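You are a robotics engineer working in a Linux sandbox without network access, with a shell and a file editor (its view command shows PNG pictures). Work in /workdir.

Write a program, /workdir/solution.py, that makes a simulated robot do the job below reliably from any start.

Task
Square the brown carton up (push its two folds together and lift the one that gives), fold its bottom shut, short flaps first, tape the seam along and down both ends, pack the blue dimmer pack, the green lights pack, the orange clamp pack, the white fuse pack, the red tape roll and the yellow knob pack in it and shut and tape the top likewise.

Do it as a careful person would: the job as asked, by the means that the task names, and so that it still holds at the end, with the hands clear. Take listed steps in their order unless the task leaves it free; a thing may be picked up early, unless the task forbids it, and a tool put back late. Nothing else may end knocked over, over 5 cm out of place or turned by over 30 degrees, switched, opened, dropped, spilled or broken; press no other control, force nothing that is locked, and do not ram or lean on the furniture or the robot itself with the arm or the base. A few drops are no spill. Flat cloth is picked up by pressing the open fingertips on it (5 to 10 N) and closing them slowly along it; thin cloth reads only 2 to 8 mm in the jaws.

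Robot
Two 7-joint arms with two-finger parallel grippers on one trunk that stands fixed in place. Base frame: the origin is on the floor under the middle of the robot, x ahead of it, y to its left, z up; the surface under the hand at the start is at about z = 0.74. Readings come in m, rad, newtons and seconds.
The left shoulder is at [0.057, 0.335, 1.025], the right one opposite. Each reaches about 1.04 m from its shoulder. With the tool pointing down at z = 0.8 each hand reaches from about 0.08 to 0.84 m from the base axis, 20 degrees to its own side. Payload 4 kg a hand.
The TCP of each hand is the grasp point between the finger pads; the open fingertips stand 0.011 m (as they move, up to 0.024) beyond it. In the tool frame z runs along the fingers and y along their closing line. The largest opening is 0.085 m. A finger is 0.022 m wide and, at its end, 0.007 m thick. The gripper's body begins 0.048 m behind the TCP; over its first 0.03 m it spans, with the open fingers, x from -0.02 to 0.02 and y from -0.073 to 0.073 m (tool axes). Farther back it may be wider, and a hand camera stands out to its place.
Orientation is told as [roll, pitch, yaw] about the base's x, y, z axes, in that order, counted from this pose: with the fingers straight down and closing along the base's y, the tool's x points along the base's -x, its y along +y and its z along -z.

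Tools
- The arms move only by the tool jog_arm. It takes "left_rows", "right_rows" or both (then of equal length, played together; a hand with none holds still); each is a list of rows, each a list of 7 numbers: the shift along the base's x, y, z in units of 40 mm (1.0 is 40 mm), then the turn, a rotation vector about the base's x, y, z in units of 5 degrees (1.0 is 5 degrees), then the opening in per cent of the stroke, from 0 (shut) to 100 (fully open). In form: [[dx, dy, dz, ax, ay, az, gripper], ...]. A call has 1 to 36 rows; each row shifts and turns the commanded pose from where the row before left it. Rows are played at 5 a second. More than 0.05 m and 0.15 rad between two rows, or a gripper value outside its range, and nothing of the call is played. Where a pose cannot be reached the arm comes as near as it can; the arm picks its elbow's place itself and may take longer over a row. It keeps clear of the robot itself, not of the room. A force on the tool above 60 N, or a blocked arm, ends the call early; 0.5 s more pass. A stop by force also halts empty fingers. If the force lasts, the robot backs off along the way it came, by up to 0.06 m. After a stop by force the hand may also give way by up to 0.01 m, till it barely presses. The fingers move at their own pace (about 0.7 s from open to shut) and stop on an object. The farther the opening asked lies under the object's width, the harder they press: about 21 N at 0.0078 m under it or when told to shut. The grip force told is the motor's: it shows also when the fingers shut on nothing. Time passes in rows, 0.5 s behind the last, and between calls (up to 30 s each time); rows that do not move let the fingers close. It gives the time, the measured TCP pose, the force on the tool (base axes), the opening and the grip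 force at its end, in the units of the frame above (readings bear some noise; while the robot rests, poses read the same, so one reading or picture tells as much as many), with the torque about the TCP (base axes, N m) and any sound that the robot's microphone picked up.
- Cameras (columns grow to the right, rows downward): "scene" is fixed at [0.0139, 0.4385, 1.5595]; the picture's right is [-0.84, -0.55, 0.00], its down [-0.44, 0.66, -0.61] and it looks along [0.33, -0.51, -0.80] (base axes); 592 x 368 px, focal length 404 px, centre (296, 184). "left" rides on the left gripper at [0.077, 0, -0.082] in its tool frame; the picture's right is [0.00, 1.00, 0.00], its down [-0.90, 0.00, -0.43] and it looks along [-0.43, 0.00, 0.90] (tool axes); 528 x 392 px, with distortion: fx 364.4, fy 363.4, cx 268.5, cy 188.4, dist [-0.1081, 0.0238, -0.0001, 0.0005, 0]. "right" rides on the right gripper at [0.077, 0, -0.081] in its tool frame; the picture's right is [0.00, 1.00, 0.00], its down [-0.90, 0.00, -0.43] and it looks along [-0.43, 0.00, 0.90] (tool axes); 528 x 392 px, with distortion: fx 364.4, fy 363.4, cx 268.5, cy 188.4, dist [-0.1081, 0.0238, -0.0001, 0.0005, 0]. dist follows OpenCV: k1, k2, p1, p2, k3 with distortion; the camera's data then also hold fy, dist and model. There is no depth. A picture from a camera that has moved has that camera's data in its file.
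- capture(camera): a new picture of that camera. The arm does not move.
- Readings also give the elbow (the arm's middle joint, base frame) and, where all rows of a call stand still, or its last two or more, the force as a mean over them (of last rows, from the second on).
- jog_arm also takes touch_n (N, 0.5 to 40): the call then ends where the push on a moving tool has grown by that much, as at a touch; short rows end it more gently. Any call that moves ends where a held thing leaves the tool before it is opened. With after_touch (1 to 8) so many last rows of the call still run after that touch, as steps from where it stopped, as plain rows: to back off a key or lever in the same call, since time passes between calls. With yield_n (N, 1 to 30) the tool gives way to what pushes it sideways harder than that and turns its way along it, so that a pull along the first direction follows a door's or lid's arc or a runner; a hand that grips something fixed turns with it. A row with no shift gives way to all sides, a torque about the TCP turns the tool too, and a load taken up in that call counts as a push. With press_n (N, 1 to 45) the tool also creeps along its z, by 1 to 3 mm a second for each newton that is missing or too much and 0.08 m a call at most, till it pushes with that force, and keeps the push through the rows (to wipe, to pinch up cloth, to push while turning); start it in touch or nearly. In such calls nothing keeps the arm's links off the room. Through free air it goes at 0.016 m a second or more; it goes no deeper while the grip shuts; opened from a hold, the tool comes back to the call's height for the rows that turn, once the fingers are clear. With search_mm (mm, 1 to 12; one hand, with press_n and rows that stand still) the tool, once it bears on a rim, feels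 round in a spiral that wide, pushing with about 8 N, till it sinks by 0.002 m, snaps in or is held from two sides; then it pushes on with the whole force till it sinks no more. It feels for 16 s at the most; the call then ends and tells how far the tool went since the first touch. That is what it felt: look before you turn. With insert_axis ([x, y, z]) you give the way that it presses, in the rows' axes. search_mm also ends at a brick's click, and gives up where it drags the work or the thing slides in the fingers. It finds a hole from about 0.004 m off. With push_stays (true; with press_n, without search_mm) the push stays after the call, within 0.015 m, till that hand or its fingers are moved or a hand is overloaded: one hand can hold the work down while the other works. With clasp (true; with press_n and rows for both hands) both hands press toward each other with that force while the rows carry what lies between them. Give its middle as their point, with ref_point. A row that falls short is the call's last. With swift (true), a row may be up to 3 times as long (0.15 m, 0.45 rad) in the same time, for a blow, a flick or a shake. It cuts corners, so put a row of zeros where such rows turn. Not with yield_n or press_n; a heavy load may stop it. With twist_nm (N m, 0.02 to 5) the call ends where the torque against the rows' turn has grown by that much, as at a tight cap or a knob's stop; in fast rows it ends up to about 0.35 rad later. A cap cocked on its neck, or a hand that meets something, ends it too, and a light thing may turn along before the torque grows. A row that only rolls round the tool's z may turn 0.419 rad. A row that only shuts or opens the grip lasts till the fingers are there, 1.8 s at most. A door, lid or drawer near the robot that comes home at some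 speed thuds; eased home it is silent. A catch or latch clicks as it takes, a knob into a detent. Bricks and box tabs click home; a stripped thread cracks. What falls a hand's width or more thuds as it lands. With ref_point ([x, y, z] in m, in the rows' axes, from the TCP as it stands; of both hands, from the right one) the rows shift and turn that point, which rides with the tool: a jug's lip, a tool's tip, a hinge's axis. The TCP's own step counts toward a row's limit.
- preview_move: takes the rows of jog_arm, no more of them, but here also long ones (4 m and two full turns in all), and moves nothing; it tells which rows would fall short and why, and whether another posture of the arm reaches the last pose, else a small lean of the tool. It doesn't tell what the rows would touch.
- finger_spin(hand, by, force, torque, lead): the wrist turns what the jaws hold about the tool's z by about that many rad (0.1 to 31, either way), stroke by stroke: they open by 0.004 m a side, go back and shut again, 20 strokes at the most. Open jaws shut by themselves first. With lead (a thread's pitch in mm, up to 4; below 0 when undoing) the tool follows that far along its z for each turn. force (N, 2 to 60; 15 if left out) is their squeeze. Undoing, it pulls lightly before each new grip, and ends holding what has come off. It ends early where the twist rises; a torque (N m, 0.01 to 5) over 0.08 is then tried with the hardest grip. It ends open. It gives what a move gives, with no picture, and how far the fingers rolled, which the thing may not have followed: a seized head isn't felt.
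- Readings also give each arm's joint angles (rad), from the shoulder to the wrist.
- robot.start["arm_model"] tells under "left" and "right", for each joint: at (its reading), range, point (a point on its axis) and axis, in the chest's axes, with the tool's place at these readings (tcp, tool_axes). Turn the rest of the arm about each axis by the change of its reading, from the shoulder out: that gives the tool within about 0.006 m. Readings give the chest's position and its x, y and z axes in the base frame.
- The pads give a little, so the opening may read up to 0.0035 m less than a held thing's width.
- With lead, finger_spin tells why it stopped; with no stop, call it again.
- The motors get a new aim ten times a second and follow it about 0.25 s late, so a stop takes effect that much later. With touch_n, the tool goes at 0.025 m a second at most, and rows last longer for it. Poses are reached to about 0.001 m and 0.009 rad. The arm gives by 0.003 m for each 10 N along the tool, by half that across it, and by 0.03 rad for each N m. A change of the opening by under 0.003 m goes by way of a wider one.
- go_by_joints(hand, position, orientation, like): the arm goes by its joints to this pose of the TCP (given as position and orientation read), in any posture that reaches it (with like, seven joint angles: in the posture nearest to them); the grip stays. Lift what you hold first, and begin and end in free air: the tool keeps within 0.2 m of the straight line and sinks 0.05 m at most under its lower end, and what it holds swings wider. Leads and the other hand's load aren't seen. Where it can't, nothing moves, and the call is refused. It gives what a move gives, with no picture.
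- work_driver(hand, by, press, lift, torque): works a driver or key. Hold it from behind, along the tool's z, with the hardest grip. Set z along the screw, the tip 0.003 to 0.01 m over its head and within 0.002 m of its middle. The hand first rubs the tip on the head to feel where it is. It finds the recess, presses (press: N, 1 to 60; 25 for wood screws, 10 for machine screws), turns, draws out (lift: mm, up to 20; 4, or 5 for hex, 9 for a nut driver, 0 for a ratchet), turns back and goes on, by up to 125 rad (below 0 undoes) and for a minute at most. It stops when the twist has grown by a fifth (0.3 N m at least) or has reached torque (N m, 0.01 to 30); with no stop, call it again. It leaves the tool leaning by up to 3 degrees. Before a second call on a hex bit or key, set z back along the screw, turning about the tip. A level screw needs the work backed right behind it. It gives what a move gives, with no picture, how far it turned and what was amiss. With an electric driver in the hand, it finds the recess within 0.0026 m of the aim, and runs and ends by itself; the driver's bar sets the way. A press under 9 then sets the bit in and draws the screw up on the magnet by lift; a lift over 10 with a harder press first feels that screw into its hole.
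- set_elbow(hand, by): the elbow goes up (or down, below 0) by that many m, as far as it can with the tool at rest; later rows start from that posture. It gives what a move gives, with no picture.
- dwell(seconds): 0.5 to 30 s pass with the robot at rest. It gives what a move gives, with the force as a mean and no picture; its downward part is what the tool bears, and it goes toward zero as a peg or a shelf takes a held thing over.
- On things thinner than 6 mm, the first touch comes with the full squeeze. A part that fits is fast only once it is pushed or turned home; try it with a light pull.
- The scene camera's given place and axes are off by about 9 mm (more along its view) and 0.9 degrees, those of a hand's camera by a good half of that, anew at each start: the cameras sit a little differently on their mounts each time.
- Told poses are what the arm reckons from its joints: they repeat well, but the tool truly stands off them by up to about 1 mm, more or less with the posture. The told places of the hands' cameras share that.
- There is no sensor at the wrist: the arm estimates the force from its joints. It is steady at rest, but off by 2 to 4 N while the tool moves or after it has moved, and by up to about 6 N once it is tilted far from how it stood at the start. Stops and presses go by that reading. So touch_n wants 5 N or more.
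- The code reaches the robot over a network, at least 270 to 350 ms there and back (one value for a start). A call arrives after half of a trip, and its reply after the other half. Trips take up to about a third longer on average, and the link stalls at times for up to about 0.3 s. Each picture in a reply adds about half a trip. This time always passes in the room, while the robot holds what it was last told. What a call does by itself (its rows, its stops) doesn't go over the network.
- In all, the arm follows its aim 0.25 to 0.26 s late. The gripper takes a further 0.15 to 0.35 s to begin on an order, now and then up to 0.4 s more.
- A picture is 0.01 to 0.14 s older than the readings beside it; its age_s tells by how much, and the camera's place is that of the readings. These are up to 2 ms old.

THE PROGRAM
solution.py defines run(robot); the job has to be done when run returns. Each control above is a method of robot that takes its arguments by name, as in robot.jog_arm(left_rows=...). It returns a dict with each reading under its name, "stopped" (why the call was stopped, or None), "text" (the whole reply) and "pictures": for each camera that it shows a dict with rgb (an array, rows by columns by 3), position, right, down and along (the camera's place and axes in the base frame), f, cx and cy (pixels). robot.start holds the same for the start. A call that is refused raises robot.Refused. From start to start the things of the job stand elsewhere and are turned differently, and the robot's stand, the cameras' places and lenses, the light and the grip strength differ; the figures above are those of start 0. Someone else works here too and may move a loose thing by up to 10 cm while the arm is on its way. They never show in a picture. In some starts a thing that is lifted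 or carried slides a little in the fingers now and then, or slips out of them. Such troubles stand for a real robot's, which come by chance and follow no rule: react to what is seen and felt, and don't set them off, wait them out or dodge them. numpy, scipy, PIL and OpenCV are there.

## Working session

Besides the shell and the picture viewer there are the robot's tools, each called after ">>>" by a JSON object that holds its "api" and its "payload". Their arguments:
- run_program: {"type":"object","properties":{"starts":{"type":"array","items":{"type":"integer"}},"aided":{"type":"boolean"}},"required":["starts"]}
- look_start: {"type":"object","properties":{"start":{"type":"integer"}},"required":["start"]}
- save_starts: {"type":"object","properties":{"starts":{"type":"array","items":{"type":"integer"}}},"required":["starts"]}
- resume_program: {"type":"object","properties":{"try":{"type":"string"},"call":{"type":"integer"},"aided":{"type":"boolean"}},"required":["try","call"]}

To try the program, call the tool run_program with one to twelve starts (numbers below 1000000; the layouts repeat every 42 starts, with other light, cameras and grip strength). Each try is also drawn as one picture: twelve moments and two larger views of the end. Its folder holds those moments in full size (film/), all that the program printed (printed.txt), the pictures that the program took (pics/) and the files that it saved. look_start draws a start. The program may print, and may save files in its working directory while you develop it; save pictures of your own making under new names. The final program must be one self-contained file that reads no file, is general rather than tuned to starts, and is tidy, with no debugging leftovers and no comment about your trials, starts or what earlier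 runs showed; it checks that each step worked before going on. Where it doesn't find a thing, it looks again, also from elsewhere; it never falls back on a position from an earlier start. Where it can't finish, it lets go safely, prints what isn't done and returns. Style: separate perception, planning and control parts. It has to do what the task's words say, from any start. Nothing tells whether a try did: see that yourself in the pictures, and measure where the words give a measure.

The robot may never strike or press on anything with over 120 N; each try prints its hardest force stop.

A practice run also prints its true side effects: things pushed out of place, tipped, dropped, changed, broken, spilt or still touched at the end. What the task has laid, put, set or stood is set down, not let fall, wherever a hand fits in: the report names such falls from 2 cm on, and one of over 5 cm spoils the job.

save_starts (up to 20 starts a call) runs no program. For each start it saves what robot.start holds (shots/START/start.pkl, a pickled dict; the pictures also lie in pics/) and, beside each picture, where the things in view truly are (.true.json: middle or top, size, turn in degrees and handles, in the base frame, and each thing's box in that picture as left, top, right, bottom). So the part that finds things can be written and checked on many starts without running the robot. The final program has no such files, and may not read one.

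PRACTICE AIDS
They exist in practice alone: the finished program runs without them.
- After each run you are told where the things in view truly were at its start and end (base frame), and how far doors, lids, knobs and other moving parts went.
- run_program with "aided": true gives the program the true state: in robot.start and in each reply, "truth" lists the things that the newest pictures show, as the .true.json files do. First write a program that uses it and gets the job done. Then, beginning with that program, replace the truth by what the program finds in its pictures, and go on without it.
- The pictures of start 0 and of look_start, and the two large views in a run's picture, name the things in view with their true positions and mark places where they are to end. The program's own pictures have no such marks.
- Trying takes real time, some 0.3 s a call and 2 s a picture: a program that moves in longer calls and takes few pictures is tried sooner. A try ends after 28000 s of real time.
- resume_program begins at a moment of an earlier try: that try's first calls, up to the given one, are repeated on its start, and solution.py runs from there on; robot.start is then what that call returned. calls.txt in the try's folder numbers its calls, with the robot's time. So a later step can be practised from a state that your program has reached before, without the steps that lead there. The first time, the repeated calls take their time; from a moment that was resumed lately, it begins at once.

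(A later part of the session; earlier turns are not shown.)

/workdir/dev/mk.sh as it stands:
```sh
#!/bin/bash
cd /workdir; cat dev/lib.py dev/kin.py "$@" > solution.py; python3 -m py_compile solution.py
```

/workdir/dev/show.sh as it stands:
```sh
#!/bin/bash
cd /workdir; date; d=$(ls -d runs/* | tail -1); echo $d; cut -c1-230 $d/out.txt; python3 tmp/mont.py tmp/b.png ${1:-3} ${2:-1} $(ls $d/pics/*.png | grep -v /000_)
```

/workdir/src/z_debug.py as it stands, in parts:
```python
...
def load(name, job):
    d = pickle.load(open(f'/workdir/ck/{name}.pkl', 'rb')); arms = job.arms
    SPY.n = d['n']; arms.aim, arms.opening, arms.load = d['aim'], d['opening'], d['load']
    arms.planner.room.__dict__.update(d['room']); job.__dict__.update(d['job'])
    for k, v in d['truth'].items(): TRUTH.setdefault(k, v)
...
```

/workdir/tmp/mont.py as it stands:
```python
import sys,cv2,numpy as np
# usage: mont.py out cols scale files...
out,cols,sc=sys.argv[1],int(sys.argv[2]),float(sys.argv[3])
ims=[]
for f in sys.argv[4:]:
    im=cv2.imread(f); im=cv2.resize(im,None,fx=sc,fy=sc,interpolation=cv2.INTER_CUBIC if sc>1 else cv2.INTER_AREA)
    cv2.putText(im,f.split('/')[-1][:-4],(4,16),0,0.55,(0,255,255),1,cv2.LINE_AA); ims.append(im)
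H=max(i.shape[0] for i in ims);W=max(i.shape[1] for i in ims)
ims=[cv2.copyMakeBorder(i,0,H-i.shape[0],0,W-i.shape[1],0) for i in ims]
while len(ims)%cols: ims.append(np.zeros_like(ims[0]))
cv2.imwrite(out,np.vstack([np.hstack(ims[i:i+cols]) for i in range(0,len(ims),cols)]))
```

```bash
cd /workdir; cat src/e_steps.py src/z_debug.py; cat mk.sh show.sh dry.sh
```

```text
# ---------------------------------------------------------------- the steps

RIM = HEIGHT / 2
CLASP_OPENING = 0.06


def box_size(flaps_below, flaps_above):
    """Centre offset and size of the block that the standing carton fills."""
    low, high = RIM + FLAP * flaps_below + CARD, RIM + FLAP * flaps_above + CARD
    return vec(0, 0, (high - low) / 2), vec(LENGTH + 2 * CARD, WIDTH + 2 * CARD, low + high)


def wall_grip(normal, lean, slant, point):
    """Both fingertips' narrow sides on a wall: the hand leans toward `lean`, `slant` degrees off the wall.

    The camera is on the side away from the wall, unless the hand stands off it steeply enough.
    """
    side = 1 if slant < 60 else -1
    R = axes_from(-(normal * sin(slant) + lean * cos(slant)), normal * side)
    return with_point(point, R, (-FINGER * side, 0, tip_depth(CLASP_OPENING)))


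def flap_tip(outward, hinge, angle, radius, lean, along=0.0):
    """Shut fingers on the outside of a flap that has turned inward by `angle`."""
    run, face = EZ * cos(angle) - outward * sin(angle), outward * cos(angle) + EZ * sin(angle)
    R = axes_from(-(EZ * cos(lean) + outward * sin(lean)), outward)
    point = hinge + np.cross(EZ, outward) * along + run * radius + face * (CARD / 2 + FINGER * abs(face @ R[:, 0]))
    return with_point(point, R, (0, 0, tip_depth(0)))


class Job:
    def __init__(self, robot):
        self.room = Room()
        self.arms = Arms(robot, Planner(robot.start, self.room))
        self.box = None

    def set_box(self, pose, flaps_below, flaps_above):
        self.box = pose
        offset, size = box_size(flaps_below, flaps_above)
        self.room.put('carton', pose @ frame(offset), size)

    def square(self, flat):
        """`flat` lies on the table under the middle of the lower wall, its y toward the left fold."""
        arms, mouth = self.arms, STROKE

        def left(y, lean):
            return flat @ with_point((0, y, 2 * FINGER * sin(lean)), rx(-lean) @ rz(-90) @ DOWN,
                                     (-FINGER, 0, tip_depth(CLASP_OPENING)))

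        def right(y, z, lean, finger, yaw):
            side = finger * (mouth / 2 + 0.001 * (finger + 1)) * cos(yaw)
            return flat @ with_point((0, y, z), rx(lean) @ rz(yaw) @ DOWN, (0, side, tip_depth(mouth)))

        def pushing(a, yaw):
            press, slide = np.interp(a, (8, 20, 45), (0.025, 0.008, 0.002)), 0.11 * (1 - cos(a))
            rise = WIDTH * sin(a) + np.interp(a, (0, 8, 20, 90), (0.0087, 0.0087, 0.0024, -0.001))
            return (left(LENGTH / 2 - slide - press, np.interp(a, (20, 50, 90), (9, 13, 26))),
                    right(-LENGTH / 2 - slide + press - WIDTH * cos(a), rise, 25, -1, yaw))

        def leaning(a, lean, yaw, lift=-0.003):
            return right(-LENGTH / 2 - 0.115 + mouth - WIDTH * cos(a), 0.0065 + 0.137 * sin(a) + lift, lean, 1, yaw)

        angles = (0, 4, 8, 12, 16, 20, 30, 45, 60, 75, 90)
        near = left(LENGTH / 2 + 0.007, 9)
        arc = [pushing(a, 0)[0] for a in angles]
        away = [shifted(arc[-1], flat[:3, :3] @ step) for step in (vec(0, 0.03, 0), vec(0, 0.16, 0.24))]
        ways = {'left': [Way([raised(near, 0.12), near] + arc + arc[-1:] * 2 + away + away[-1:] * 5)], 'right': []}
        for yaw in (0, 180):
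            near = right(-LENGTH / 2 - WIDTH - 0.010, 0.0087, 25, -1, yaw)
            level = [leaning(90, 25, yaw)] + [leaning(90, 0, yaw)] * 3
            over = [leaning(a, 0, yaw) for a in np.linspace(99, 135, 5)]
            ways['right'].append(Way([raised(near, 0.12), near] + [pushing(a, yaw)[1] for a in angles] + level + over))
        way = arms.approach(ways, ('table', 'carton'), {'left': CLASP_OPENING, 'right': mouth}, 'squaring')
        lefts, rights = way['left'].path, way['right'].path
        arms.add({'left': raised(lefts[1], 0.02), 'right': raised(rights[1], 0.02)})
        arms.add({'left': lefts[1], 'right': rights[1]}, speed=0.06)
        arms.move({'left': lefts[2], 'right': rights[2]}, speed=0.03)
        report(arms, 'push')
        for i in range(3, 8):
            arms.move({'left': lefts[i], 'right': rights[i]}, speed=0.04)
            report(arms, 'opening')
        assert TRUTH['brown carton left wall']['now'] > 12 or type(SPY.r).__name__ == 'Mock'
        arms.move({'left': lefts[8:13], 'right': rights[8:13]}, speed=0.07)
        report(arms, 'up')
        arms.add({'right': rights[13]}, speed=0.03).add({'right': rights[14]}, speed=0.06, turn=0.5)
        arms.move({'left': away})
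        report(arms, 'held')
        arms.move({'right': rights[17:]}, speed=0.07)
        report(arms, 'over')
        arms.add({'right': rights[:15:-1]}, speed=0.1)
        arms.move({'right': raised(rights[16], 0.08)})
        report(arms, 'free')
        self.set_box(flat @ frame((0, -0.11, WIDTH / 2 + CARD), rz(90) @ rx(-90)), 1, 1)

    def carry(self, course, normal, half, leans, contact=(0, 0, 0), squeeze=0.006):
        """Clasp the carton by the two walls that face along `normal` and lead it through `course`."""
        arms, ways = self.arms, {h: [] for h in HANDS}
        for h, lean, slant in itertools.product(HANDS, leans, (33, 47, 66)):
            n = normal * SIDE[h]
            off, on = (wall_grip(n, lean, slant, contact + n * (half + gap)) for gap in (0.022, -squeeze))
            first, last = course[0] @ off, course[-1] @ off
            ways[h].append(Way([raised(first, 0.1), first] + [B @ on for B in course] + [last, raised(last, 0.1)]))
        way = arms.approach(ways, ('carton',), dict.fromkeys(HANDS, CLASP_OPENING), 'carrying the carton')
        path = {h: way[h].path for h in HANDS}
        arms.add({h: path[h][1] for h in HANDS})
        arms.move({h: path[h][2] for h in HANDS}, speed=0.05)
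        report(arms, 'clasped')
        arms.add({h: path[h][3:-3] for h in HANDS}, speed=0.12, turn=0.5)
        arms.move({h: path[h][-3] for h in HANDS}, speed=0.04, carrying=True)
        report(arms, 'set down')
        arms.add({h: path[h][-2] for h in HANDS}, speed=0.05)
        arms.move({h: path[h][-1] for h in HANDS})
        report(arms, 'let go')

    @staticmethod
    def course(start, goal, corners):
        """Poses of the carton from start to goal, with its lowest corner just clear of the table."""
        poses = [blend(start, goal, share) for share in np.linspace(0, 1, pieces(start, goal, 1.0, 0.14) + 1)]
        return [start] + [raised(B, TABLE_Z + 0.015 - apply(B, corners)[:, 2].min()) for B in poses] + [goal]

    def corners(self, flaps_below, flaps_above):
        offset, size = box_size(flaps_below, flaps_above)
        return offset + np.array(list(itertools.product((-0.5, 0.5), repeat=3))) * size

    def stand_up(self, spot, yaw):
        goal = frame((*spot, TABLE_Z + RIM + FLAP), rz(yaw))
        leans = [EZ * sin(a) - EY * cos(a) for a in (20, 40, 60, 80)]
        self.carry(self.course(self.box, goal, self.corners(1, 1)), EX, LENGTH / 2 + CARD, leans)
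        self.set_box(goal, 1, 1)

    def turn_to(self, spot, yaw):
        """Pinch a long flap and swing the empty carton round by it."""
        arms, goal, options = self.arms, frame((*spot, place(self.box)[2]), rz(yaw)), []
        course = [raised(blend(self.box, goal, share), 0.03) for share in np.linspace(0, 1, 7)]
        for h in ('right', 'left'):
            options.append({h: []})
            for side, flip, pitch in itertools.product((-1, 1), (0, 180), (0, -25, 25)):
                grip = frame((0, side * (WIDTH + CARD) / 2, RIM + 0.05), ry(pitch) @ rz(flip) @ DOWN)
                back = grip @ frame((0, 0, -0.06))
                options[-1][h].append(Way([self.box @ back] + [B @ grip for B in [self.box] + course + [goal]] + [goal @ back]))
        (hand, way), = arms.approach(options, ('carton',), what='turning the carton').items()
        arms.add({hand: way.path[1]}, speed=0.1, opening={hand: 0.04}).play()
        arms.pause([hand], 1, {hand: 0}).play()
        report(arms, 'pinched')
        arms.move({hand: way.path[2]}, speed=0.05, carrying=True)
        arms.picture('scene')
        report(arms, 'lifted')
        arms.move({hand: way.path[3:-2]}, speed=0.1, turn=0.5, carrying=True)
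        report(arms, 'turned')
        arms.move({hand: way.path[-2]}, speed=0.05, carrying=True)
        report(arms, 'down')
        arms.pause([hand], 4, {hand: 0.04}).move({hand: way.path[-1]})
        report(arms, 'free')
        self.set_box(goal, 1, 1)

    def fold_pair(self, axis, half, height, angles, radius, leans):
        arms, ways = self.arms, {h: [] for h in HANDS}
        for h, (first, last) in itertools.product(HANDS, leans):
            outward = axis * SIDE[h]
            arc = [self.box @ flap_tip(outward, outward * half + EZ * height, a, radius, lean)
                   for a, lean in zip(angles, np.linspace(first, last, len(angles)))]
            before = shifted(arc[0], self.box[:3, :3] @ outward * 0.025)
            ways[h].append(Way([raised(before, 0.02), before] + arc + [arc[-1] @ frame((0, 0, -0.13))]))
        way = arms.approach(ways, ('carton',), dict.fromkeys(HANDS, 0), 'folding flaps')
        path = {h: way[h].path for h in HANDS}
        arms.add({h: path[h][1] for h in HANDS})
        for i in range(2, len(path['left']) - 1, 2):
            arms.move({h: path[h][i:min(i + 2, len(path[h]) - 1)] for h in HANDS}, speed=0.06)
            report(arms, 'fold')
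        arms.picture('scene')
        arms.move({h: path[h][-1] for h in HANDS}, speed=0.12)
        report(arms, 'folded')


# ---------------------------------------------------------------- debugging (not in the final program)
import sys, traceback, pickle, time, os
np.set_printoptions(precision=4, suppress=True, linewidth=170)
TRUTH = {}
class Spy:
    def __init__(s, robot):
        s.r = robot; s.n = 0; s.start = dict(robot.start); s.Refused = robot.Refused; s.last = s.start
        if 'arm_model' not in s.start:
            s.start['arm_model'] = pickle.load(open('/workdir/shots/19/start.pkl', 'rb'))['arm_model']
        s.note(robot.start)
    def note(s, r):
        for t in r.get('truth') or []: TRUTH[t['name']] = dict(t, at=s.n)
    def __getattr__(s, name):
        def f(**k):
            r = getattr(s.r, name)(**k); s.n += 1; s.note(r)
            if 'left_position' in r:
                s.last = r
                with open('log.txt', 'a') as fh: fh.write(repr((s.n, name, k, {a: b for a, b in r.items() if a not in ('text', 'pictures')})) + '\n')
                extra = [l for l in r['text'].split('\n') if not l.startswith(('t:', 'left_', 'right_', 'chest', 'left joints', 'right joints', 'hardest', 'stops so'))]
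                if extra or r['stopped']: print(f'  [{s.n}] TEXT', [e[:150] for e in extra] or r['stopped'])
            return r
        return f
SPY = None
def say(*a): print(f"[{SPY.n} {SPY.last['t']:.0f}s]", *a)
def report(arms, tag=''):
    c = TRUTH.get('brown carton', {})
    def state(h):
        e = (place(arms.pose(h)) - place(arms.aim[h])) * 1000
        return f"{h[0].upper()} F{arms.force(h).round(1)} e{e.round(1)} w{arms.width(h)*1000:.1f}"
    say(tag, c.get('centre'), c.get('yaw'), c.get('tilt'), ' '.join(f"{''.join(w[0] for w in n.split()[2:])}={x['now']:.1f}" for n, x in sorted(TRUTH.items()) if 'now' in x and abs(x['now']) > 0.6 and n.split()[2:] not in (['back', 'wall'], ['right', 'wall'])), state('left'), state('right'))
def save(name, job):
    if type(SPY.r).__name__ == 'Mock': return say('CHECKPOINT', name)
    arms = job.arms; arms.play()
    pickle.dump(dict(n=SPY.n, aim=arms.aim, opening=arms.opening, load=arms.load, room=arms.planner.room.__dict__, truth=TRUTH,
                     job={k: v for k, v in job.__dict__.items() if k not in ('arms', 'room', 'eyes')}), open(f'/workdir/ck/{name}.pkl', 'wb'))
    say('CHECKPOINT', name, SPY.n)
def load(name, job):
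    d = pickle.load(open(f'/workdir/ck/{name}.pkl', 'rb')); arms = job.arms
    SPY.n = d['n']; arms.aim, arms.opening, arms.load = d['aim'], d['opening'], d['load']
    arms.planner.room.__dict__.update(d['room']); job.__dict__.update(d['job'])
    for k, v in d['truth'].items(): TRUTH.setdefault(k, v)
def run(robot):
    global SPY
    out = sys.stdout
    if type(robot).__name__ != 'Mock': sys.stdout = open('out.txt', 'w', buffering=1)
    SPY = Spy(robot)
    try: main(SPY)
    except Exception: traceback.print_exc(file=sys.stdout)
    sys.stdout = out
def why(pl, hand, path, load, touches):
    ch = pl.chains[hand]; path, = refine(path)
    span = norm([apply(M, (0, 0, -0.3095)) - ch.shoulder for M in path], axis=1)
    s = f'{hand} span {span.min():.2f}-{span.max():.2f}'
    q = ch.postures(path[0])
    if not len(q): return s + ' no posture'
    c, miss = ch.track(q, path); cost, b = pl.rate(hand, c, load, touches); cost += BARRED * (miss > LOST); i = cost.argmin(); b = b[i]
    hg = pl.room.gap(b[:, HAND], touches); mg = np.minimum(c[i] - ch.limits[:, 0], ch.limits[:, 1] - c[i])
    return s + ' cost %.1f arm %.3f hand %.3f@%s own %.3f margin %.2f@%s jump %.2f miss %.3f n %d/%d' % (cost[i], pl.room.gap(b[:, 1:ARM.stop]).min(), hg.min(), tuple(map(int, np.unravel_index(hg.argmin(), hg.shape))), ball_gap(b[:, :5], b[:, HAND]).min(), mg.min(), tuple(map(int, np.unravel_index(mg.argmin(), mg.shape))), np.abs(np.diff(c[i], axis=0)).max() if len(path) > 1 else 0, miss[i], (cost < 100).sum(), len(path))
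_choose = Planner.choose
def _spy_choose(self, arms, ways, touches):
    t = time.time(); best = _choose(self, arms, ways, touches)
    say('  plan %.1fs' % (time.time() - t), 'cost %.1f' % best[0], [(h[0], '%.1f' % p.cost, [w is p.way for w in ways[h]].index(True), len(p.lead), None if p.joints is None else p.joints.round(1).tolist()) for h, p in best[1] or ()])
    if (best[1] is None and not os.environ.get('NOWHY')) or os.environ.get('WHY'):
        for h in ways:
            for i, w in enumerate(ways[h][:30]): print('     ', i, why(self, h, w.path, arms.load[h], touches))
    return best
Planner.choose = _spy_choose
#!/bin/bash
cd /workdir; cat src/[a-e]_*.py src/z_debug.py "$@" > solution.py; python3 -m py_compile solution.py
#!/bin/bash
cd /workdir; date; d=$(ls -d runs/* | tail -1); echo $d; cut -c1-${W:-200} $d/out.txt; p=$(ls $d/pics/*.png | grep -v /000_); rm -f tmp/b.png; [ -n "$p" ] && python3 tmp/mont.py tmp/b.png ${1:-3} ${2:-1} $p
#!/bin/bash
cd /workdir/tmp/w; python3 ../../dev/mock.py "$@" | cut -c1-220 | grep -v "F\[" | grep -v "^{"
```

```bash
cd /workdir; cat dev/x0.py dev/x5.py dev/x8.py dev/x9.py dev/base.py
```

```text
def setup(job, dx=0, dy=0):
    r=job.room; r.wall_y=-0.725+dy
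    r.put('leaflet', frame((0.70+dx,-0.195+dy,0.84),ry(36)), (0.12,0.46,0.36))
    r.put('gun', frame((0.41+dx,-0.53+dy,0.77)), (0.32,0.14,0.06))
    r.put('goods', frame((0.39+dx,0.14+dy,0.765)), (0.27,0.19,0.052))
def show_truth():
    for n,t in TRUTH.items():
        if 'carton' in n and 'leaflet' not in n or 'tape' in n: print('   ',{k:v for k,v in t.items() if k not in ('box','moves','shut_open','handles')})
both=lambda f:{h:f(h) for h in HANDS}
def true_box(job):
    a,b=vec(*TRUTH['brown carton']['centre']),TRUTH['brown carton inside']
    yaw=yaw_of(job.box)+wrap(TRUTH['brown carton']['yaw']-yaw_of(job.box),180)
    return frame((*b['top'][:2],a[2]),rz(yaw))
GUN_BALLS=np.array([(0,0,0,0.028),(-0.05,0.025,0,0.035),(-0.105,0.058,0,0.06),(-0.16,0.035,0,0.03),(-0.24,0.0335,0,0.02),(-0.28,0.0335,0,0.02)])
def gun_load(GT): return np.column_stack([apply(inverse(GT),GUN_BALLS[:,:3]),GUN_BALLS[:,3]])
def gun_in_hand(arms,GT):
    G=arms.pose('right')@inverse(GT); g=TRUTH['blue tape gun']
    c=apply(inverse(G),g['centre']); h=apply(inverse(G),g['handles'][0])
    a=atan2(h[2]-c[2],c[0]-h[0]); m=(c+h)/2
    D=frame([m[0],0,m[2]],ry(a))@frame([0.1885,0,0]); out=inverse(D)@GT
    print('   in hand: turned %.1f'%a,'tcp',place(out).round(4),'tau %.1f'%np.degrees(np.arcsin(out[0,2])),'y',c[1].round(4),h[1].round(4))
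    return out
def view_ends(job,B):
    arms=job.arms
    arms.move({'left':raised(arms.aim['left'],0.08)},opening={'left':STROKE})
    for yaw,x,pitch in ((180,0.11,0),(0,-0.11,0)):
        try:
            w=arms.approach({'left':[Way([B@frame((x,y,RIM+0.06),rx(-l)@rz(yaw)@DOWN)]) for y,l in ((0.02,15),(0.04,25),(0.02,35))]})
            arms.play(); arms.picture('left')
        except Trouble as e: print(e)
    arms.picture('scene')
_true_box=true_box
def true_box(job): return job.box if type(SPY.r).__name__=='Mock' else _true_box(job)
_gun_in_hand=gun_in_hand
def gun_in_hand(arms,GT): return GT if type(SPY.r).__name__=='Mock' else _gun_in_hand(arms,GT)
def _true_box(job):
    c=TRUTH['brown carton']; yaw=yaw_of(job.box)+wrap(c['yaw']-yaw_of(job.box),180); R=rz(yaw)
    near=[t for n,t in TRUTH.items() if n in ('brown carton left wall','brown carton right wall','brown carton back wall')]
    t=max(near,key=lambda t:t['at']); lw=180-t['now'] if 'back' in t['name'] else t['now']
    F=vec(*c['centre']); n=R[:,1]*np.sign((place(job.box)-F)@R[:,1])
    return frame(F+n*(0.00175+0.07*sin(lw))-R[:,0]*0.07*cos(lw),R)
def park(job):
    arms=job.arms; arms.move(both(lambda h:shifted(arms.aim[h],(0,0.1*SIDE[h],0.05))))
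def main(robot):
    job=Job(robot); arms=job.arms; load('gun',job); GT=job.GT
    B=job.box@frame((-0.001,0,0)); job.set_box(B,1,0)
    top=RIM+CARD/2; end=LENGTH/2+CARD; r=0.012
    def W(x,z,phi): return B@frame((x,0,z),ry(phi)@rx(90))@GT
    def rep(t,pic=False):
        if pic: arms.picture('scene')
        G=inverse(B)@arms.pose('right')@inverse(GT); R=B[:3,:3].T; c=TRUTH['brown carton']
        say(t,'roller',((place(G)-vec(0,0,top))*1000).round(1),'F',(R@arms.force('right')).round(1),'M',(R@arms.read['right_wrist_torque']).round(2),'FL',(R@arms.force('left')).round(1),'w%.1f'%(1000*arms.width('right')),c['centre'],c['yaw'],c['tilt'])
    arms.move({'left':raised(arms.aim['left'],-0.004)},speed=0.03); rep('held')
    path=[W(end+r+0.02,top+0.06,86),W(end+r+0.015,top-0.055,86),W(end+r,top-0.055,86),W(end+r,top+r,86),W(0.02,top+r,86)]
    arms.approach({'right':[Way(path)]},('carton',))
    arms.move({'right':path[1]},speed=0.1)
    d=-0.006
    arms.move({'right':W(end+r+d,top-0.055,86)},speed=0.03); rep('press')
    arms.move({'right':W(end+r+d,top-0.008,86)},speed=0.04); rep('up')
    arms.move({'right':[W(end+r-0.003,top+0.004,86),W(end+0.003,top+r,86),W(end-0.006,top+r-0.001,86),W(end-0.016,top+r-0.004,86)]},speed=0.03); rep('corner')
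    arms.move({'right':W(0.03,top+r-0.004,86)},speed=0.05); rep('half')
    arms.move({'left':[raised(arms.aim['left'],0.03),shifted(raised(arms.aim['left'],0.05),B[:3,1]*0.18)]},speed=0.15,opening={'left':STROKE}); rep('off',1)
    def elbow():
        print('  before',arms.joints('right'),arms.read['right_elbow'])
        r=arms.call('set_elbow',hand='right',by=0.3); print('  after',arms.joints('right'),arms.read['right_elbow'],r['stopped'],r['text'][:150].replace('\n',' | ')); rep('elbow')
    elbow()
    for x,phi in ((0.0,76),(-0.03,66),(-0.06,56),(-0.09,46)):
        arms.move({'right':W(x,top+r-0.004,phi)},speed=0.05,turn=0.3); rep(f'x {x}')
    rep('',1)
    elbow()
    hold=lambda z: B@with_point((0.045,0.02,top+z),rx(-30)@rz(-90)@DOWN,(FINGER,0,tip_depth(0.04)))
    arms.move({'left':hold(0.03)},opening={'left':0.04}); arms.move({'left':hold(-0.007)},speed=0.04); rep('hold',1)
    arms.move({'right':[W(-end+0.002,top+r-0.001,45),W(-end-0.012,top+r-0.001,45),W(-end-r-0.009,top+0.002,45),W(-end-r-0.008,top-0.016,45)]},speed=0.03); rep('corner')
    arms.move({'right':W(-end-r+0.004,top-0.016,45)},speed=0.03); rep('in')
    elbow()
    for z in (-0.03,-0.05):
        arms.move({'right':W(-end-r+0.004,top+z,45)},speed=0.03); rep(f'z {z}')
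    rep('',1); save('leg',job)
    for phi in (52,58,64,70):
        arms.move({'right':W(-end-r+0.004,top-0.05,phi)},speed=0.03,turn=0.2); rep(f'phi {phi}')
    rep('',1)
    for x,z in ((0.005,-0.055),(0.02,-0.06),(0.04,-0.06)):
        arms.move({'right':W(-end-r-x,top+z,66)},speed=0.03); rep(f'away {x}')
    rep('',1)
    arms.move({'right':W(-end-r-0.04,top+0.1,80)},speed=0.05); rep('gone',1)
def main(robot):
    job=Job(robot); setup(job); arms=job.arms
    job.square(frame((0.37,-0.125,TABLE_Z))); arms.picture('scene'); report(arms)
    assert TRUTH['brown carton left wall']['now']>70 or type(SPY.r).__name__=='Mock'
    job.stand_up((0.39,-0.21),85); arms.picture("scene"); job.set_box(true_box(job),1,1); job.turn_to((0.40,-0.16),42)
    arms.picture('scene'); job.set_box(true_box(job),1,1); print(job.box); save('stood',job)
    half,height=LENGTH/2+CARD/2,RIM-CARD
    def tip(h,a,lean=15,r=0.05):
        o=EX*SIDE[h]; return job.box@flap_tip(o,o*half+EZ*height,a,r,lean)
    arms.approach(both(lambda h:[Way([raised(shifted(tip(h,0),job.box[:3,0]*SIDE[h]*0.025),0.02)]+[tip(h,a) for a in (0,45,90,135)])]),('carton',),both(lambda h:0))
    arms.add(both(lambda h:[tip(h,a,15 if a<120 else 8) for a in np.linspace(0,155,11)]),speed=0.07).pause(HANDS,20).play(); report(arms,'over')
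    say(arms.read['left_grasp_force'],arms.read['right_grasp_force'])
    arms.move(both(lambda h:[tip(h,a,12) for a in np.linspace(155,60,5)]+[raised(tip(h,60,12),0.08)]),speed=0.12); arms.picture('scene'); report(arms,'short')
    job.set_box(true_box(job),1,1)
    half,height=WIDTH/2+CARD/2,RIM
    def tip(h,a,lean=25,r=0.042):
        o=EY*SIDE[h]; return job.box@flap_tip(o,o*half+EZ*height,a,r,lean)
    arms.approach(both(lambda h:[Way([raised(shifted(tip(h,0),job.box[:3,1]*SIDE[h]*0.025),0.02)]+[tip(h,a) for a in (0,45,90)])]),('carton',),both(lambda h:0))
    arms.move(both(lambda h:[tip(h,a) for a in (0,15,30,45,60,75,90,100)]),speed=0.06); report(arms,f'long')
    arms.pause(HANDS,10).play()
    arms.move(both(lambda h:[tip(h,75),tip(h,45),shifted(raised(tip(h,45),0.06),job.box[:3,1]*SIDE[h]*0.08)]),speed=0.12); arms.picture('scene'); report(arms,'long')
    job.set_box(true_box(job),1,0.6)
    save('long',job)
    G0=frame([0.5515,-0.5755,0.769]); GT=frame([-0.188,0.0335,0.0],ry(-14)@rz(180)@DOWN); pick=G0@GT
    nose=frame((0.012,0,-0.029))
    def swung(a): return frame(place(G0@nose@frame(R=ry(a))@inverse(nose)@GT),pick[:3,:3])
    arms.approach({'right':[Way([raised(pick,0.12),pick,raised(pick,0.25)])]},('gun','table'),{'right':0.05})
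    arms.add({'right':raised(pick,0.03)}).move({'right':pick},speed=0.05); arms.picture('right'); report(arms,'at gun'); arms.pause(['right'],5,{'right':0}).play()
    for a in (10,20,30,40):
        arms.move({'right':[swung(a-5),swung(a)]},speed=0.05,carrying=True); arms.picture('right'); report(arms,'swing'); gun_in_hand(arms,GT)
    arms.move({'right':raised(pick,0.25)},speed=0.1,carrying=True); arms.picture('right')
    job.GT=gun_in_hand(arms,GT); arms.load['right']=gun_load(job.GT); job.room.drop('gun')
    say(arms.read['left_grasp_force'],arms.read['right_grasp_force'])
    top=RIM+CARD/2
    def hold(x,z,pitch,roll,flip): return job.box@with_point((x,0,top+z),ry(-pitch)@rx(-roll)@rz(flip)@DOWN,(0,0,tip_depth(0.07)))
    w=arms.approach({'left':[Way([hold(-0.04,0.07,p,0,f),hold(-0.04,-0.007,p,0,f)]) for p in (15,) for f in (0,)]},('carton',),{'left':0.07})['left']
    arms.move({'left':w.path[1]},speed=0.05); arms.picture('scene'); report(arms,'held')
    save('gun',job)
def main(robot):
    job=Job(robot); setup(job); arms=job.arms
    load('stood',job); arms.picture('scene'); job.set_box(true_box(job),1,1); print(job.box)
    half,height=LENGTH/2+CARD/2,RIM-CARD
    def tip(h,a,lean=15,r=0.05):
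        o=EX*SIDE[h]; return job.box@flap_tip(o,o*half+EZ*height,a,r,lean)
    arms.approach(both(lambda h:[Way([raised(shifted(tip(h,0),job.box[:3,0]*SIDE[h]*0.025),0.02)]+[tip(h,a) for a in (0,45,90,135)])]),('carton',),both(lambda h:0))
    arms.add(both(lambda h:[tip(h,a,15 if a<120 else 8) for a in np.linspace(0,155,11)]),speed=0.07).pause(HANDS,20).play(); report(arms,'over')
    say(arms.read['left_grasp_force'],arms.read['right_grasp_force'])
    arms.move(both(lambda h:[tip(h,a,12) for a in np.linspace(155,60,5)]+[raised(tip(h,60,12),0.08)]),speed=0.12); arms.picture('scene'); report(arms,'short')
    job.set_box(true_box(job),1,1); park(job)
    half,height=WIDTH/2+CARD/2,RIM
    def tip(h,a,lean=25,r=0.042):
        o=EY*SIDE[h]; return job.box@flap_tip(o,o*half+EZ*height,a,r,lean)
    arms.approach(both(lambda h:[Way([raised(shifted(tip(h,0),job.box[:3,1]*SIDE[h]*0.025),0.02)]+[tip(h,a) for a in (0,45,90)])]),('carton',),both(lambda h:0))
    arms.move(both(lambda h:[tip(h,a) for a in (0,15,30,45,60,75,90,100)]),speed=0.06); report(arms,f'long')
    arms.pause(HANDS,10).play()
    arms.move(both(lambda h:[tip(h,75),tip(h,45),shifted(raised(tip(h,45),0.06),job.box[:3,1]*SIDE[h]*0.08)]),speed=0.12); arms.picture('scene'); report(arms,'long')
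    job.set_box(true_box(job),1,0.6)
    save('long',job)
    G0=frame([0.5515,-0.5755,0.769]); GT=frame([-0.188,0.0335,0.0],ry(-14)@rz(180)@DOWN); pick=G0@GT
    nose=frame((0.012,0,-0.029))
    def swung(a): return frame(place(G0@nose@frame(R=ry(a))@inverse(nose)@GT),pick[:3,:3])
    arms.approach({'right':[Way([raised(pick,0.12),pick,raised(pick,0.25)])]},('gun','table'),{'right':0.05})
    arms.add({'right':raised(pick,0.03)}).move({'right':pick},speed=0.05); arms.picture('right'); report(arms,'at gun'); arms.pause(['right'],5,{'right':0}).play()
    for a in (10,20,30,40):
        arms.move({'right':[swung(a-5),swung(a)]},speed=0.05,carrying=True); arms.picture('right'); report(arms,'swing'); gun_in_hand(arms,GT)
    arms.move({'right':raised(pick,0.25)},speed=0.1,carrying=True); arms.picture('right')
    job.GT=gun_in_hand(arms,GT); arms.load['right']=gun_load(job.GT); job.room.drop('gun')
    say(arms.read['left_grasp_force'],arms.read['right_grasp_force'])
    top=RIM+CARD/2
    def hold(x,z,pitch,roll,flip): return job.box@with_point((x,0,top+z),ry(-pitch)@rx(-roll)@rz(flip)@DOWN,(0,0,tip_depth(0.07)))
    w=arms.approach({'left':[Way([hold(-0.04,0.07,p,0,f),hold(-0.04,-0.007,p,0,f)]) for p in (15,) for f in (0,)]},('carton',),{'left':0.07})['left']
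    arms.move({'left':w.path[1]},speed=0.05); arms.picture('scene'); report(arms,'held')
    save('gun',job)
import sys,glob,pickle,json,time
exec(''.join(open(f).read() for f in sorted(glob.glob('/workdir/src/[a-e]_*.py'))))
np.set_printoptions(precision=4, suppress=True, linewidth=170)
```

View /workdir/start0/pics/000_scene.png

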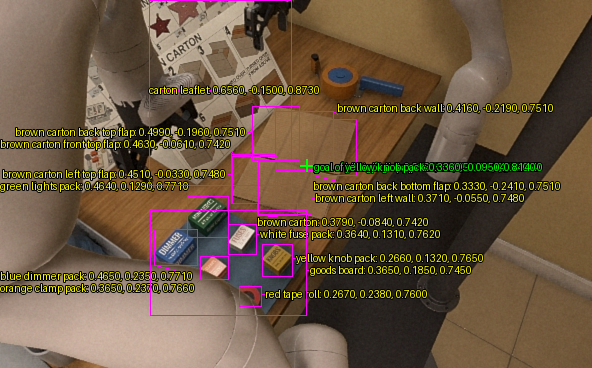

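```bash
cd /workdir; ls runs | tail -8; ls runs/040_start61 runs/040_start61/pics; W=200 ./show.sh 4 0.8 | tail -30; cat dev/mock.py tmp/s4.py tmp/s5.py; python3 - <<'E'
import json
d=json.load(open('/workdir/shots/19/pics/000_scene.true.json')) if __import__('os').path.exists('/workdir/shots/19/pics/000_scene.true.json') else None
import glob
print(glob.glob('/workdir/shots/19/*'),glob.glob('/workdir/shots/19/pics/*'))
if d:
  for t in (d if isinstance(d,list) else d.get('things',d)): print(t)
E
```

```text
035_start103
035_start145
035_start61
036_start61
037_start61
038_start61
039_start61
040_start61
runs/040_start61:
calls.txt
film
film.png
log.txt
out.txt
pics
printed.txt
solution.py

runs/040_start61/pics:
044_scene.json
044_scene.png
045_scene.json
045_scene.png
051_scene.json
051_scene.png
067_scene.json
067_scene.png
069_right.json
069_right.png
073_right.json
073_right.png
075_right.json
075_right.png
077_right.json
077_right.png
079_right.json
079_right.png
082_right.json
082_right.png
088_scene.json
088_scene.png
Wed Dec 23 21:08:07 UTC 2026
runs/040_start61
[[ 0.7431 -0.6691  0.      0.3904]
 [ 0.6691  0.7431  0.     -0.1669]
 [ 0.      0.      1.      0.861 ]
 [ 0.      0.      0.      1.    ]]
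[33 84s]   plan 0.1s cost 2.9 [('l', '0.1', 0, 4, None), ('r', '2.8', 0, 4, None)]
[35 97s] over [0.349, -0.105, 0.861] -139.0 90 bbf=-1.5 fbf=-1.5 lbf=145.0 lw=87.1 rbf=161.5 L F[-1.2 -1.9  2.6] e[-1.9 -1.8  0.9] w0.0 R F[3.2 1.2 1.5] e[ 0.3 -0.5  0.7] w0.0
[35 97s] 13.2 16.6
[37 100s] short [0.349, -0.106, 0.861] -139.0 90 bbf=-1.5 fbf=-1.4 lbf=93.6 lw=87.2 rbf=96.3 L F[ 0.5 -0.2  0.4] e[-0.9 -1.   0.7] w0.0 R F[0.8 1.4 0.3] e[-0.5 -0.9 -0.3] w0.0
[38 101s]   plan 0.2s cost 2.6 [('l', '1.2', 0, 0, [-1.4, -0.3, -2.2, 1.9, 2.8, -0.6, 0.2]), ('r', '1.2', 0, 0, [2.6, -0.6, 2.3, 1.5, 0.1, 1.5, -1.1])]
[46 128s] long [0.353, -0.114, 0.861] -138.0 90 bbf=90.5 btf=3.8 fbf=90.4 ftf=-2.1 lbf=92.8 lw=87.2 rbf=95.4 L F[-1.   5.4 13.8] e[-0.3  0.1  6.4] w0.0 R F[ 1.7 -4.7 13.1] e[ 1.6 -0.8  5.3] w0.0
[49 133s] long [0.352, -0.112, 0.861] -138.0 90 bbf=50.3 btf=2.0 fbf=50.1 ftf=-0.7 lbf=90.6 lw=87.2 rbf=95.4 L F[3.4 1.3 0.9] e[ 0.2  0.4 -0.3] w0.0 R F[ 0.6  1.  -1.2] e[-0.  -1.   0.5] w0.0
[49 133s] CHECKPOINT long 49
[49 133s]   plan 0.0s cost 0.4 [('r', '0.4', 0, 1, None)]
[51 137s] at gun [0.352, -0.112, 0.861] -138.0 90 bbf=50.3 btf=2.0 fbf=50.1 ftf=-0.7 lbf=90.6 lw=87.2 rbf=95.4 L F[2.3 0.7 0.7] e[ 0.1 -0.1 -0.1] w0.0 R F[-0.1 -0.6  1.1] e[-0.2  0.3 -0.2] w49.7
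[54 142s] swing [0.352, -0.112, 0.861] -138.0 90 bbf=50.3 btf=2.0 fbf=50.1 ftf=-0.7 lbf=90.6 lw=87.2 rbf=95.4 L F[2.5 0.3 0.3] e[ 0.3 -0.1  0.2] w0.0 R F[-0.3 -0.2 -3.5] e[-0.3  0.4  0.8] w22.0
   in hand: turned 10.7 tcp [-0.1917  0.0335 -0.0026] tau 24.7 y 0.0503 0.0339
[56 144s] swing [0.352, -0.112, 0.861] -138.0 90 bbf=50.3 btf=2.0 fbf=50.1 ftf=-0.7 lbf=90.6 lw=87.2 rbf=95.4 L F[1.7 0.2 0.3] e[ 0.3 -0.1  0.1] w0.0 R F[ 1.1  0.  -4. ] e[-0.5  0.5  0.4] w22.0
   in hand: turned 21.5 tcp [-0.1945  0.0335 -0.005 ] tau 35.5 y 0.0511 0.0329
[58 146s] swing [0.352, -0.112, 0.861] -138.0 90 bbf=50.3 btf=2.0 fbf=50.1 ftf=-0.7 lbf=90.6 lw=87.2 rbf=95.4 L F[1.6 0.5 0.1] e[ 0.3 -0.1  0.1] w0.0 R F[ 0.   0.5 -4.4] e[-1.1  0.3  0.8] w22.0
   in hand: turned 21.7 tcp [-0.1947  0.0335 -0.0053] tau 35.7 y 0.0504 0.0331
[60 148s] swing [0.352, -0.112, 0.861] -138.0 90 bbf=50.3 btf=2.0 fbf=50.1 ftf=-0.7 lbf=90.6 lw=87.2 rbf=95.4 L F[1.5 0.9 0.3] e[ 0.3 -0.1  0.1] w0.0 R F[-0.3  0.7 -4. ] e[-0.3  0.3  0.2] w22.0
   in hand: turned 21.7 tcp [-0.1939  0.0335 -0.0049] tau 35.7 y 0.0504 0.0331
   in hand: turned 21.7 tcp [-0.1946  0.0335 -0.0048] tau 35.7 y 0.0508 0.0336
[62 151s] 18.4 22.8
[62 151s]   plan 0.1s cost 1.4 [('l', '1.4', 0, 0, [1.1, 0.9, -0.3, 0.7, 0.5, 1.7, 1.1])]
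[67 166s] held [0.351, -0.112, 0.861] -138.0 90 bbf=88.5 btf=1.7 fbf=90.3 ftf=-0.7 lbf=90.6 lw=87.2 rbf=95.4 L F[ 3.   0.9 15. ] e[ 0.6 -0.9  9. ] w72.4 R F[ 0.6 -0.6 -3.2] e[-0.8 -0.1  0.6] w22.0
[67 166s] CHECKPOINT gun 67
"""Kinematics-only stand-in for the robot: checks that plans exist and rows are legal."""
import sys,pickle,json,numpy as np
from scipy.spatial.transform import Rotation as Rot
class Refused(Exception): pass
class Mock:
    offline=True; Refused=Refused
    def __init__(s,S,n):
        s.S=S; s.start=pickle.load(open(f'/workdir/shots/{n}/start.pkl','rb'))
        s.start['truth']=json.load(open(f'/workdir/shots/{n}/pics/000_scene.true.json'))['things']
        s.k={h:S['Chain'](s.start['arm_model'][h],np.array(s.start['chest position'])) for h in S['HANDS']}
        s.q={h:np.array(s.start[h+'_joint angles']) for h in s.k}; s.t=0; s.w={h:0.085 for h in s.k}
        s.cmd={h:s.pose(h) for h in s.k}
    def pose(s,h):
        p,R,_,_=s.k[h].forward(s.q[h][None]); return s.S['frame'](p[0],R[0])
    def reply(s):
        r=dict(stopped=None,text='t:',t=s.t,pictures={c:None for c in ('left','right','scene')})
        for h in s.k:
            M=s.pose(h); r[h+'_position']=M[:3,3].tolist(); r[h+'_orientation']=Rot.from_matrix(M[:3,:3]@s.S['DOWN']).as_euler('xyz').tolist()
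            r[h+'_joint angles']=s.q[h].tolist(); r[h+'_ft_force']=[0,0,0]; r[h+'_wrist_torque']=[0,0,0]; r[h+'_width']=s.w[h]; r[h+'_grasp_force']=0
        return r
    def jog_arm(s,left_rows=None,right_rows=None,**k):
        n=0
        for h,rows in (('left',left_rows),('right',right_rows)):
            worst=0;mg=9
            for r in rows or ():
                d=np.array(r[:3])*0.04; a=np.radians(r[3:6])*5
                assert np.linalg.norm(d)<=0.0501 and np.linalg.norm(a)<=0.1501,r
                s.cmd[h]=s.S['frame'](s.cmd[h][:3,3]+d,Rot.from_rotvec(a).as_matrix()@s.cmd[h][:3,:3])
                c,m=s.k[h].track(s.q[h][None],[s.cmd[h]]); s.q[h]=c[0,0]; worst=max(worst,m[0]); mg=min(mg,s.k[h].margin(s.q[h])); s.w[h]=r[6]*0.00085
            if worst>0.02 or mg<0.03: print('  MOCK',h,'miss %.3f margin %.2f'%(worst,mg))
            n=max(n,len(rows or ()))
        s.t+=n*0.2+0.9; return s.reply()
    def go_by_joints(s,hand,position,orientation,like):
        s.q[hand]=np.array(like); s.cmd[hand]=s.S['frame'](position,Rot.from_euler('xyz',orientation).as_matrix()@s.S['DOWN']); s.t+=3.2; return s.reply()
    def capture(s,camera): s.t+=0.5; return s.reply()
    def dwell(s,seconds): s.t+=seconds; return s.reply()
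    def set_elbow(s,hand,by): return s.reply()
if __name__=='__main__':
    for n in sys.argv[1:]:
        S={}; exec(compile(open('/workdir/solution.py').read(),'solution.py','exec'),S); print('=====',n); S['run'](Mock(S,int(n)))
exec(open('/workdir/dev/base.py').read()); exec(open('/workdir/dev/x0.py').read())
S=vec(0.06,-0.335,1.025); L1,L2=0.4208,0.3143
def quick(path,room,load,S=S):
    M=np.array(path); W=M[:,:3,3]-0.3095*M[:,:3,2]; d=W-S; r=norm(d,axis=1)
    if r.min()<0.255 or r.max()>0.725: return None
    u=d/r[:,None]; up=EZ-u*u[:,2:]; up/=norm(up,axis=1)[:,None]; s=np.cross(u,up)
    a=(L1**2-L2**2+r**2)/(2*r); h=np.sqrt(L1**2-a**2)
    sw=np.arange(-60,61,15.)[:,None,None]
    E=S+u*a[:,None]+h[:,None]*(cos(sw)*up+sin(sw)*s)
    j6=np.arccos((((W-E)/L2)*M[:,:3,2]).sum(-1))
    balls=np.stack([np.concatenate([p,np.full(p.shape[:-1]+(1,),rr)],-1) for p,rr in ((E,0.062),((E+W)/2,0.048),(W+0*E,0.052))],2)
    c=shortfall(room.gap(balls).min(2),0.06,0.015,0.03)+shortfall(2.042-j6,0.25,0.05,0.12)
    hb=np.vstack([HAND_BALLS,load]); P=M[:,None,:3,3]+hb[:,:3]@M[:,:3,:3].transpose(0,2,1)
    HB=np.concatenate([P,np.broadcast_to(hb[:,3:],P.shape[:2]+(1,))],2)
    hc=shortfall(room.gap(HB,('carton','gun')).min(),0.015,-0.004,0.015)
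    UB=np.stack([np.concatenate([S+(E-S)*f,np.full(E.shape[:-1]+(1,),0.052)],-1) for f in (0,0.2,0.4,0.6)],2)
    c+=shortfall(ball_gap(UB,HB[None]),0.05,0.015,0.03)
    return c.min(0).max()+hc
def tape_path(B,GT,last):
    top=RIM+CARD/2; end=LENGTH/2+CARD; r=0.012
    W=lambda x,z,phi: B@frame((x,0,top+z),ry(phi)@rx(90))@GT
    return [W(end+r+0.015,-0.06,86),W(end+r,-0.06,86)@frame(R=rz(0)),W(end+r,r,86),W(0.02,r,86),W(-0.03,r,60),W(-end-r,r,last),W(-end-r,-0.06,last),W(-end-r,-0.06,52),W(-end-r-0.02,0.02,52)]
class J: pass
if __name__=='__main__':
  tau=int(sys.argv[1]); last=int(sys.argv[2])
  GT=frame([-0.19,0.0335,0],ry(-tau)@rz(180)@DOWN); load=gun_load(GT)
  psis=(-60,-50,-40,-30,-20,-10,0,10,20,30,40,50,60,70)
  print(' '*21,*['%4d'%p for p in psis])
  for dx,dy in ((0,0.05),(0,-0.15),(0.1,-0.15),(0.15,0.0),(0.3,-0.05)):
    j=J(); j.room=Room(); setup(j,dx,dy)
    for cx in (0.33,0.39):
      for cy in (-0.3,-0.22,-0.14):
        row=[]
        for psi in psis:
            c=[quick(tape_path(frame((cx+dx,cy+dy,TABLE_Z+RIM+z),rz(psi)),GT,last),j.room,load) for z in (FLAP,CARD)]
            row.append('   .' if None in c else '%4.1f'%max(c) if max(c)<100 else '   -')
        print('%5.2f %5.2f %5.2f %4.2f'%(dx,dy,cx,-cy),*row)
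exec(open('/workdir/tmp/s4.py').read().split("if __name__")[0])
tau=int(sys.argv[1]); last=int(sys.argv[2]); cut=int(sys.argv[3]); first=int(sys.argv[4])
GT=frame([-0.19,0.0335,0],ry(-tau)@rz(180)@DOWN); load=gun_load(GT)
def tape_path(B,GT,last):
    top=RIM+CARD/2; end=LENGTH/2+CARD; r=0.012
    W=lambda x,z,phi: B@frame((x,0,top+z),ry(phi)@rx(90))@GT
    return [W(end+r+0.015,-0.06,86),W(end+r,-0.06,first),W(end+r,r,first),W(0.02,r,80),W(-end-r,r,last),W(-end-r,-0.06,last),W(-end-r,-0.06,cut)]
psis=(-90,-80,-70,-60,-50,10,20,25,30,35,40,45,50,55,60,65,70)
print(' '*21,*['%4d'%p for p in psis])
for dx,dy in ((0,0.05),(0,0),(0,-0.1),(0.05,0.05)):
    j=J(); j.room=Room(); setup(j,dx,dy)
    for cx in (0.37,0.41,0.45):
      for cy in (-0.24,-0.18,-0.12):
        row=[]
        for psi in psis:
            Bs=[frame((cx+dx,cy+dy,TABLE_Z+RIM+z),rz(psi)) for z in (FLAP,CARD)]
            if cx+0.104*abs(cos(psi))+0.074*abs(sin(psi))>0.555: row.append('    '); continue
            c=[quick(tape_path(B,GT,last),j.room,load) for B in Bs]
            row.append('   .' if None in c else '%4.1f'%max(c) if max(c)<100 else '   -')
        print('%5.2f %5.2f %5.2f %4.2f'%(dx,dy,cx,-cy),*row)
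['/workdir/shots/19/start.pkl', '/workdir/shots/19/pics'] ['/workdir/shots/19/pics/000_scene.png', '/workdir/shots/19/pics/000_left.json', '/workdir/shots/19/pics/000_left.png', '/workdir/shots/19/pics/000_scene.json', '/workdir/shots/19/pics/000_scene.true.json', '/workdir/shots/19/pics/000_right.true.json', '/workdir/shots/19/pics/000_right.png', '/workdir/shots/19/pics/000_left.true.json', '/workdir/shots/19/pics/000_right.json']
{'name': 'brown carton', 'centre': [0.37, -0.125, 0.742], 'size': [0.2, 0.101, 0.004], 'yaw': -90.0, 'tilt': 0, 'foot_top_z': [0.74, 0.743]}
{'name': 'blue dimmer pack', 'centre': [0.49, 0.192, 0.771], 'size': [0.072, 0.05, 0.04], 'yaw': -88.0, 'tilt': 0, 'foot_top_z': [0.751, 0.791], 'box': [236, 90, 275, 129]}
{'name': 'brown carton inside', 'top': [0.325, -0.125, 0.813], 'size': [0.188, 0.128], 'yaw': -90.0}
{'name': 'green lights pack', 'centre': [0.49, 0.086, 0.771], 'size': [0.076, 0.052, 0.04], 'yaw': -92.0, 'tilt': 0, 'foot_top_z': [0.751, 0.791], 'box': [274, 110, 315, 151]}
{'name': 'orange clamp pack', 'centre': [0.39, 0.192, 0.766], 'size': [0.06, 0.042, 0.03], 'yaw': -93.0, 'tilt': 0, 'foot_top_z': [0.751, 0.781], 'box': [213, 126, 247, 159]}
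{'name': 'white fuse pack', 'centre': [0.39, 0.086, 0.762], 'size': [0.054, 0.036, 0.022], 'yaw': -86.0, 'tilt': 0, 'foot_top_z': [0.751, 0.773], 'box': [255, 152, 284, 179]}
{'name': 'red tape roll', 'centre': [0.292, 0.192, 0.76], 'size': [0.054, 0.054, 0.019], 'yaw': -90.0, 'tilt': 0, 'foot_top_z': [0.751, 0.77], 'box': [191, 163, 217, 189]}
{'name': 'yellow knob pack', 'centre': [0.292, 0.086, 0.765], 'size': [0.046, 0.046, 0.028], 'yaw': -94.0, 'tilt': 0, 'foot_top_z': [0.751, 0.779], 'box': [227, 183, 259, 216]}
{'name': 'carton leaflet', 'centre': [0.66, -0.195, 0.873], 'size': [0.42, 0.193, 0.265], 'yaw': -90.0, 'tilt': 0, 'foot_top_z': [0.74, 1.005], 'box': [337, 0, 579, 219]}
{'name': 'brown carton back top flap', 'centre': [0.456, -0.265, 0.751], 'handles': [[0.484, -0.265, 0.751]], 'moves': 'turns', 'axis': [0.0, 1.0, 0.0], 'pivot': [0.421, -0.265, 0.751], 'now': 0.0, 'shut_open': [90.0, 0.0], 'box': [378, 189, 478, 262]}
{'name': 'brown carton back wall', 'centre': [0.37, -0.265, 0.751], 'moves': 'turns', 'axis': [-1.0, 0.0, 0.0], 'pivot': [0.37, -0.365, 0.749], 'now': 178.0, 'shut_open': [90.0, 0.0], 'box': [352, 213, 465, 307]}
{'name': 'brown carton front top flap', 'centre': [0.456, -0.125, 0.742], 'handles': [[0.484, -0.125, 0.742]], 'moves': 'turns', 'axis': [0.0, -1.0, 0.0], 'pivot': [0.421, -0.125, 0.742], 'now': 0.0, 'shut_open': [90.0, 0.0], 'box': [337, 160, 392, 214]}
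{'name': 'brown carton left top flap', 'centre': [0.452, -0.095, 0.748], 'handles': [[0.48, -0.095, 0.748]], 'moves': 'turns', 'axis': [0.0, 1.0, -0.03], 'pivot': [0.417, -0.095, 0.748], 'now': 0.0, 'shut_open': [90.0, 0.0], 'box': [320, 160, 390, 214]}
{'name': 'brown carton left wall', 'centre': [0.37, -0.095, 0.748], 'moves': 'turns', 'axis': [-1.0, 0.0, 0.0], 'pivot': [0.37, -0.165, 0.749], 'now': 2.0, 'shut_open': [90.0, 0.0], 'box': [295, 184, 375, 251]}
{'name': 'goods board', 'centre': [0.39, 0.14, 0.745], 'size': [0.2, 0.29, 0.011], 'yaw': -90.0, 'tilt': 0, 'foot_top_z': [0.74, 0.751], 'box': [175, 105, 322, 231]}
{'name': 'brown carton back bottom flap', 'centre': [0.284, -0.265, 0.751], 'handles': [[0.256, -0.297, 0.751]], 'moves': 'turns', 'axis': [0.0, -1.0, 0.0], 'pivot': [0.319, -0.265, 0.751], 'now': 0.0, 'shut_open': [90.0, 0.0], 'box': [336, 254, 441, 338]}
```

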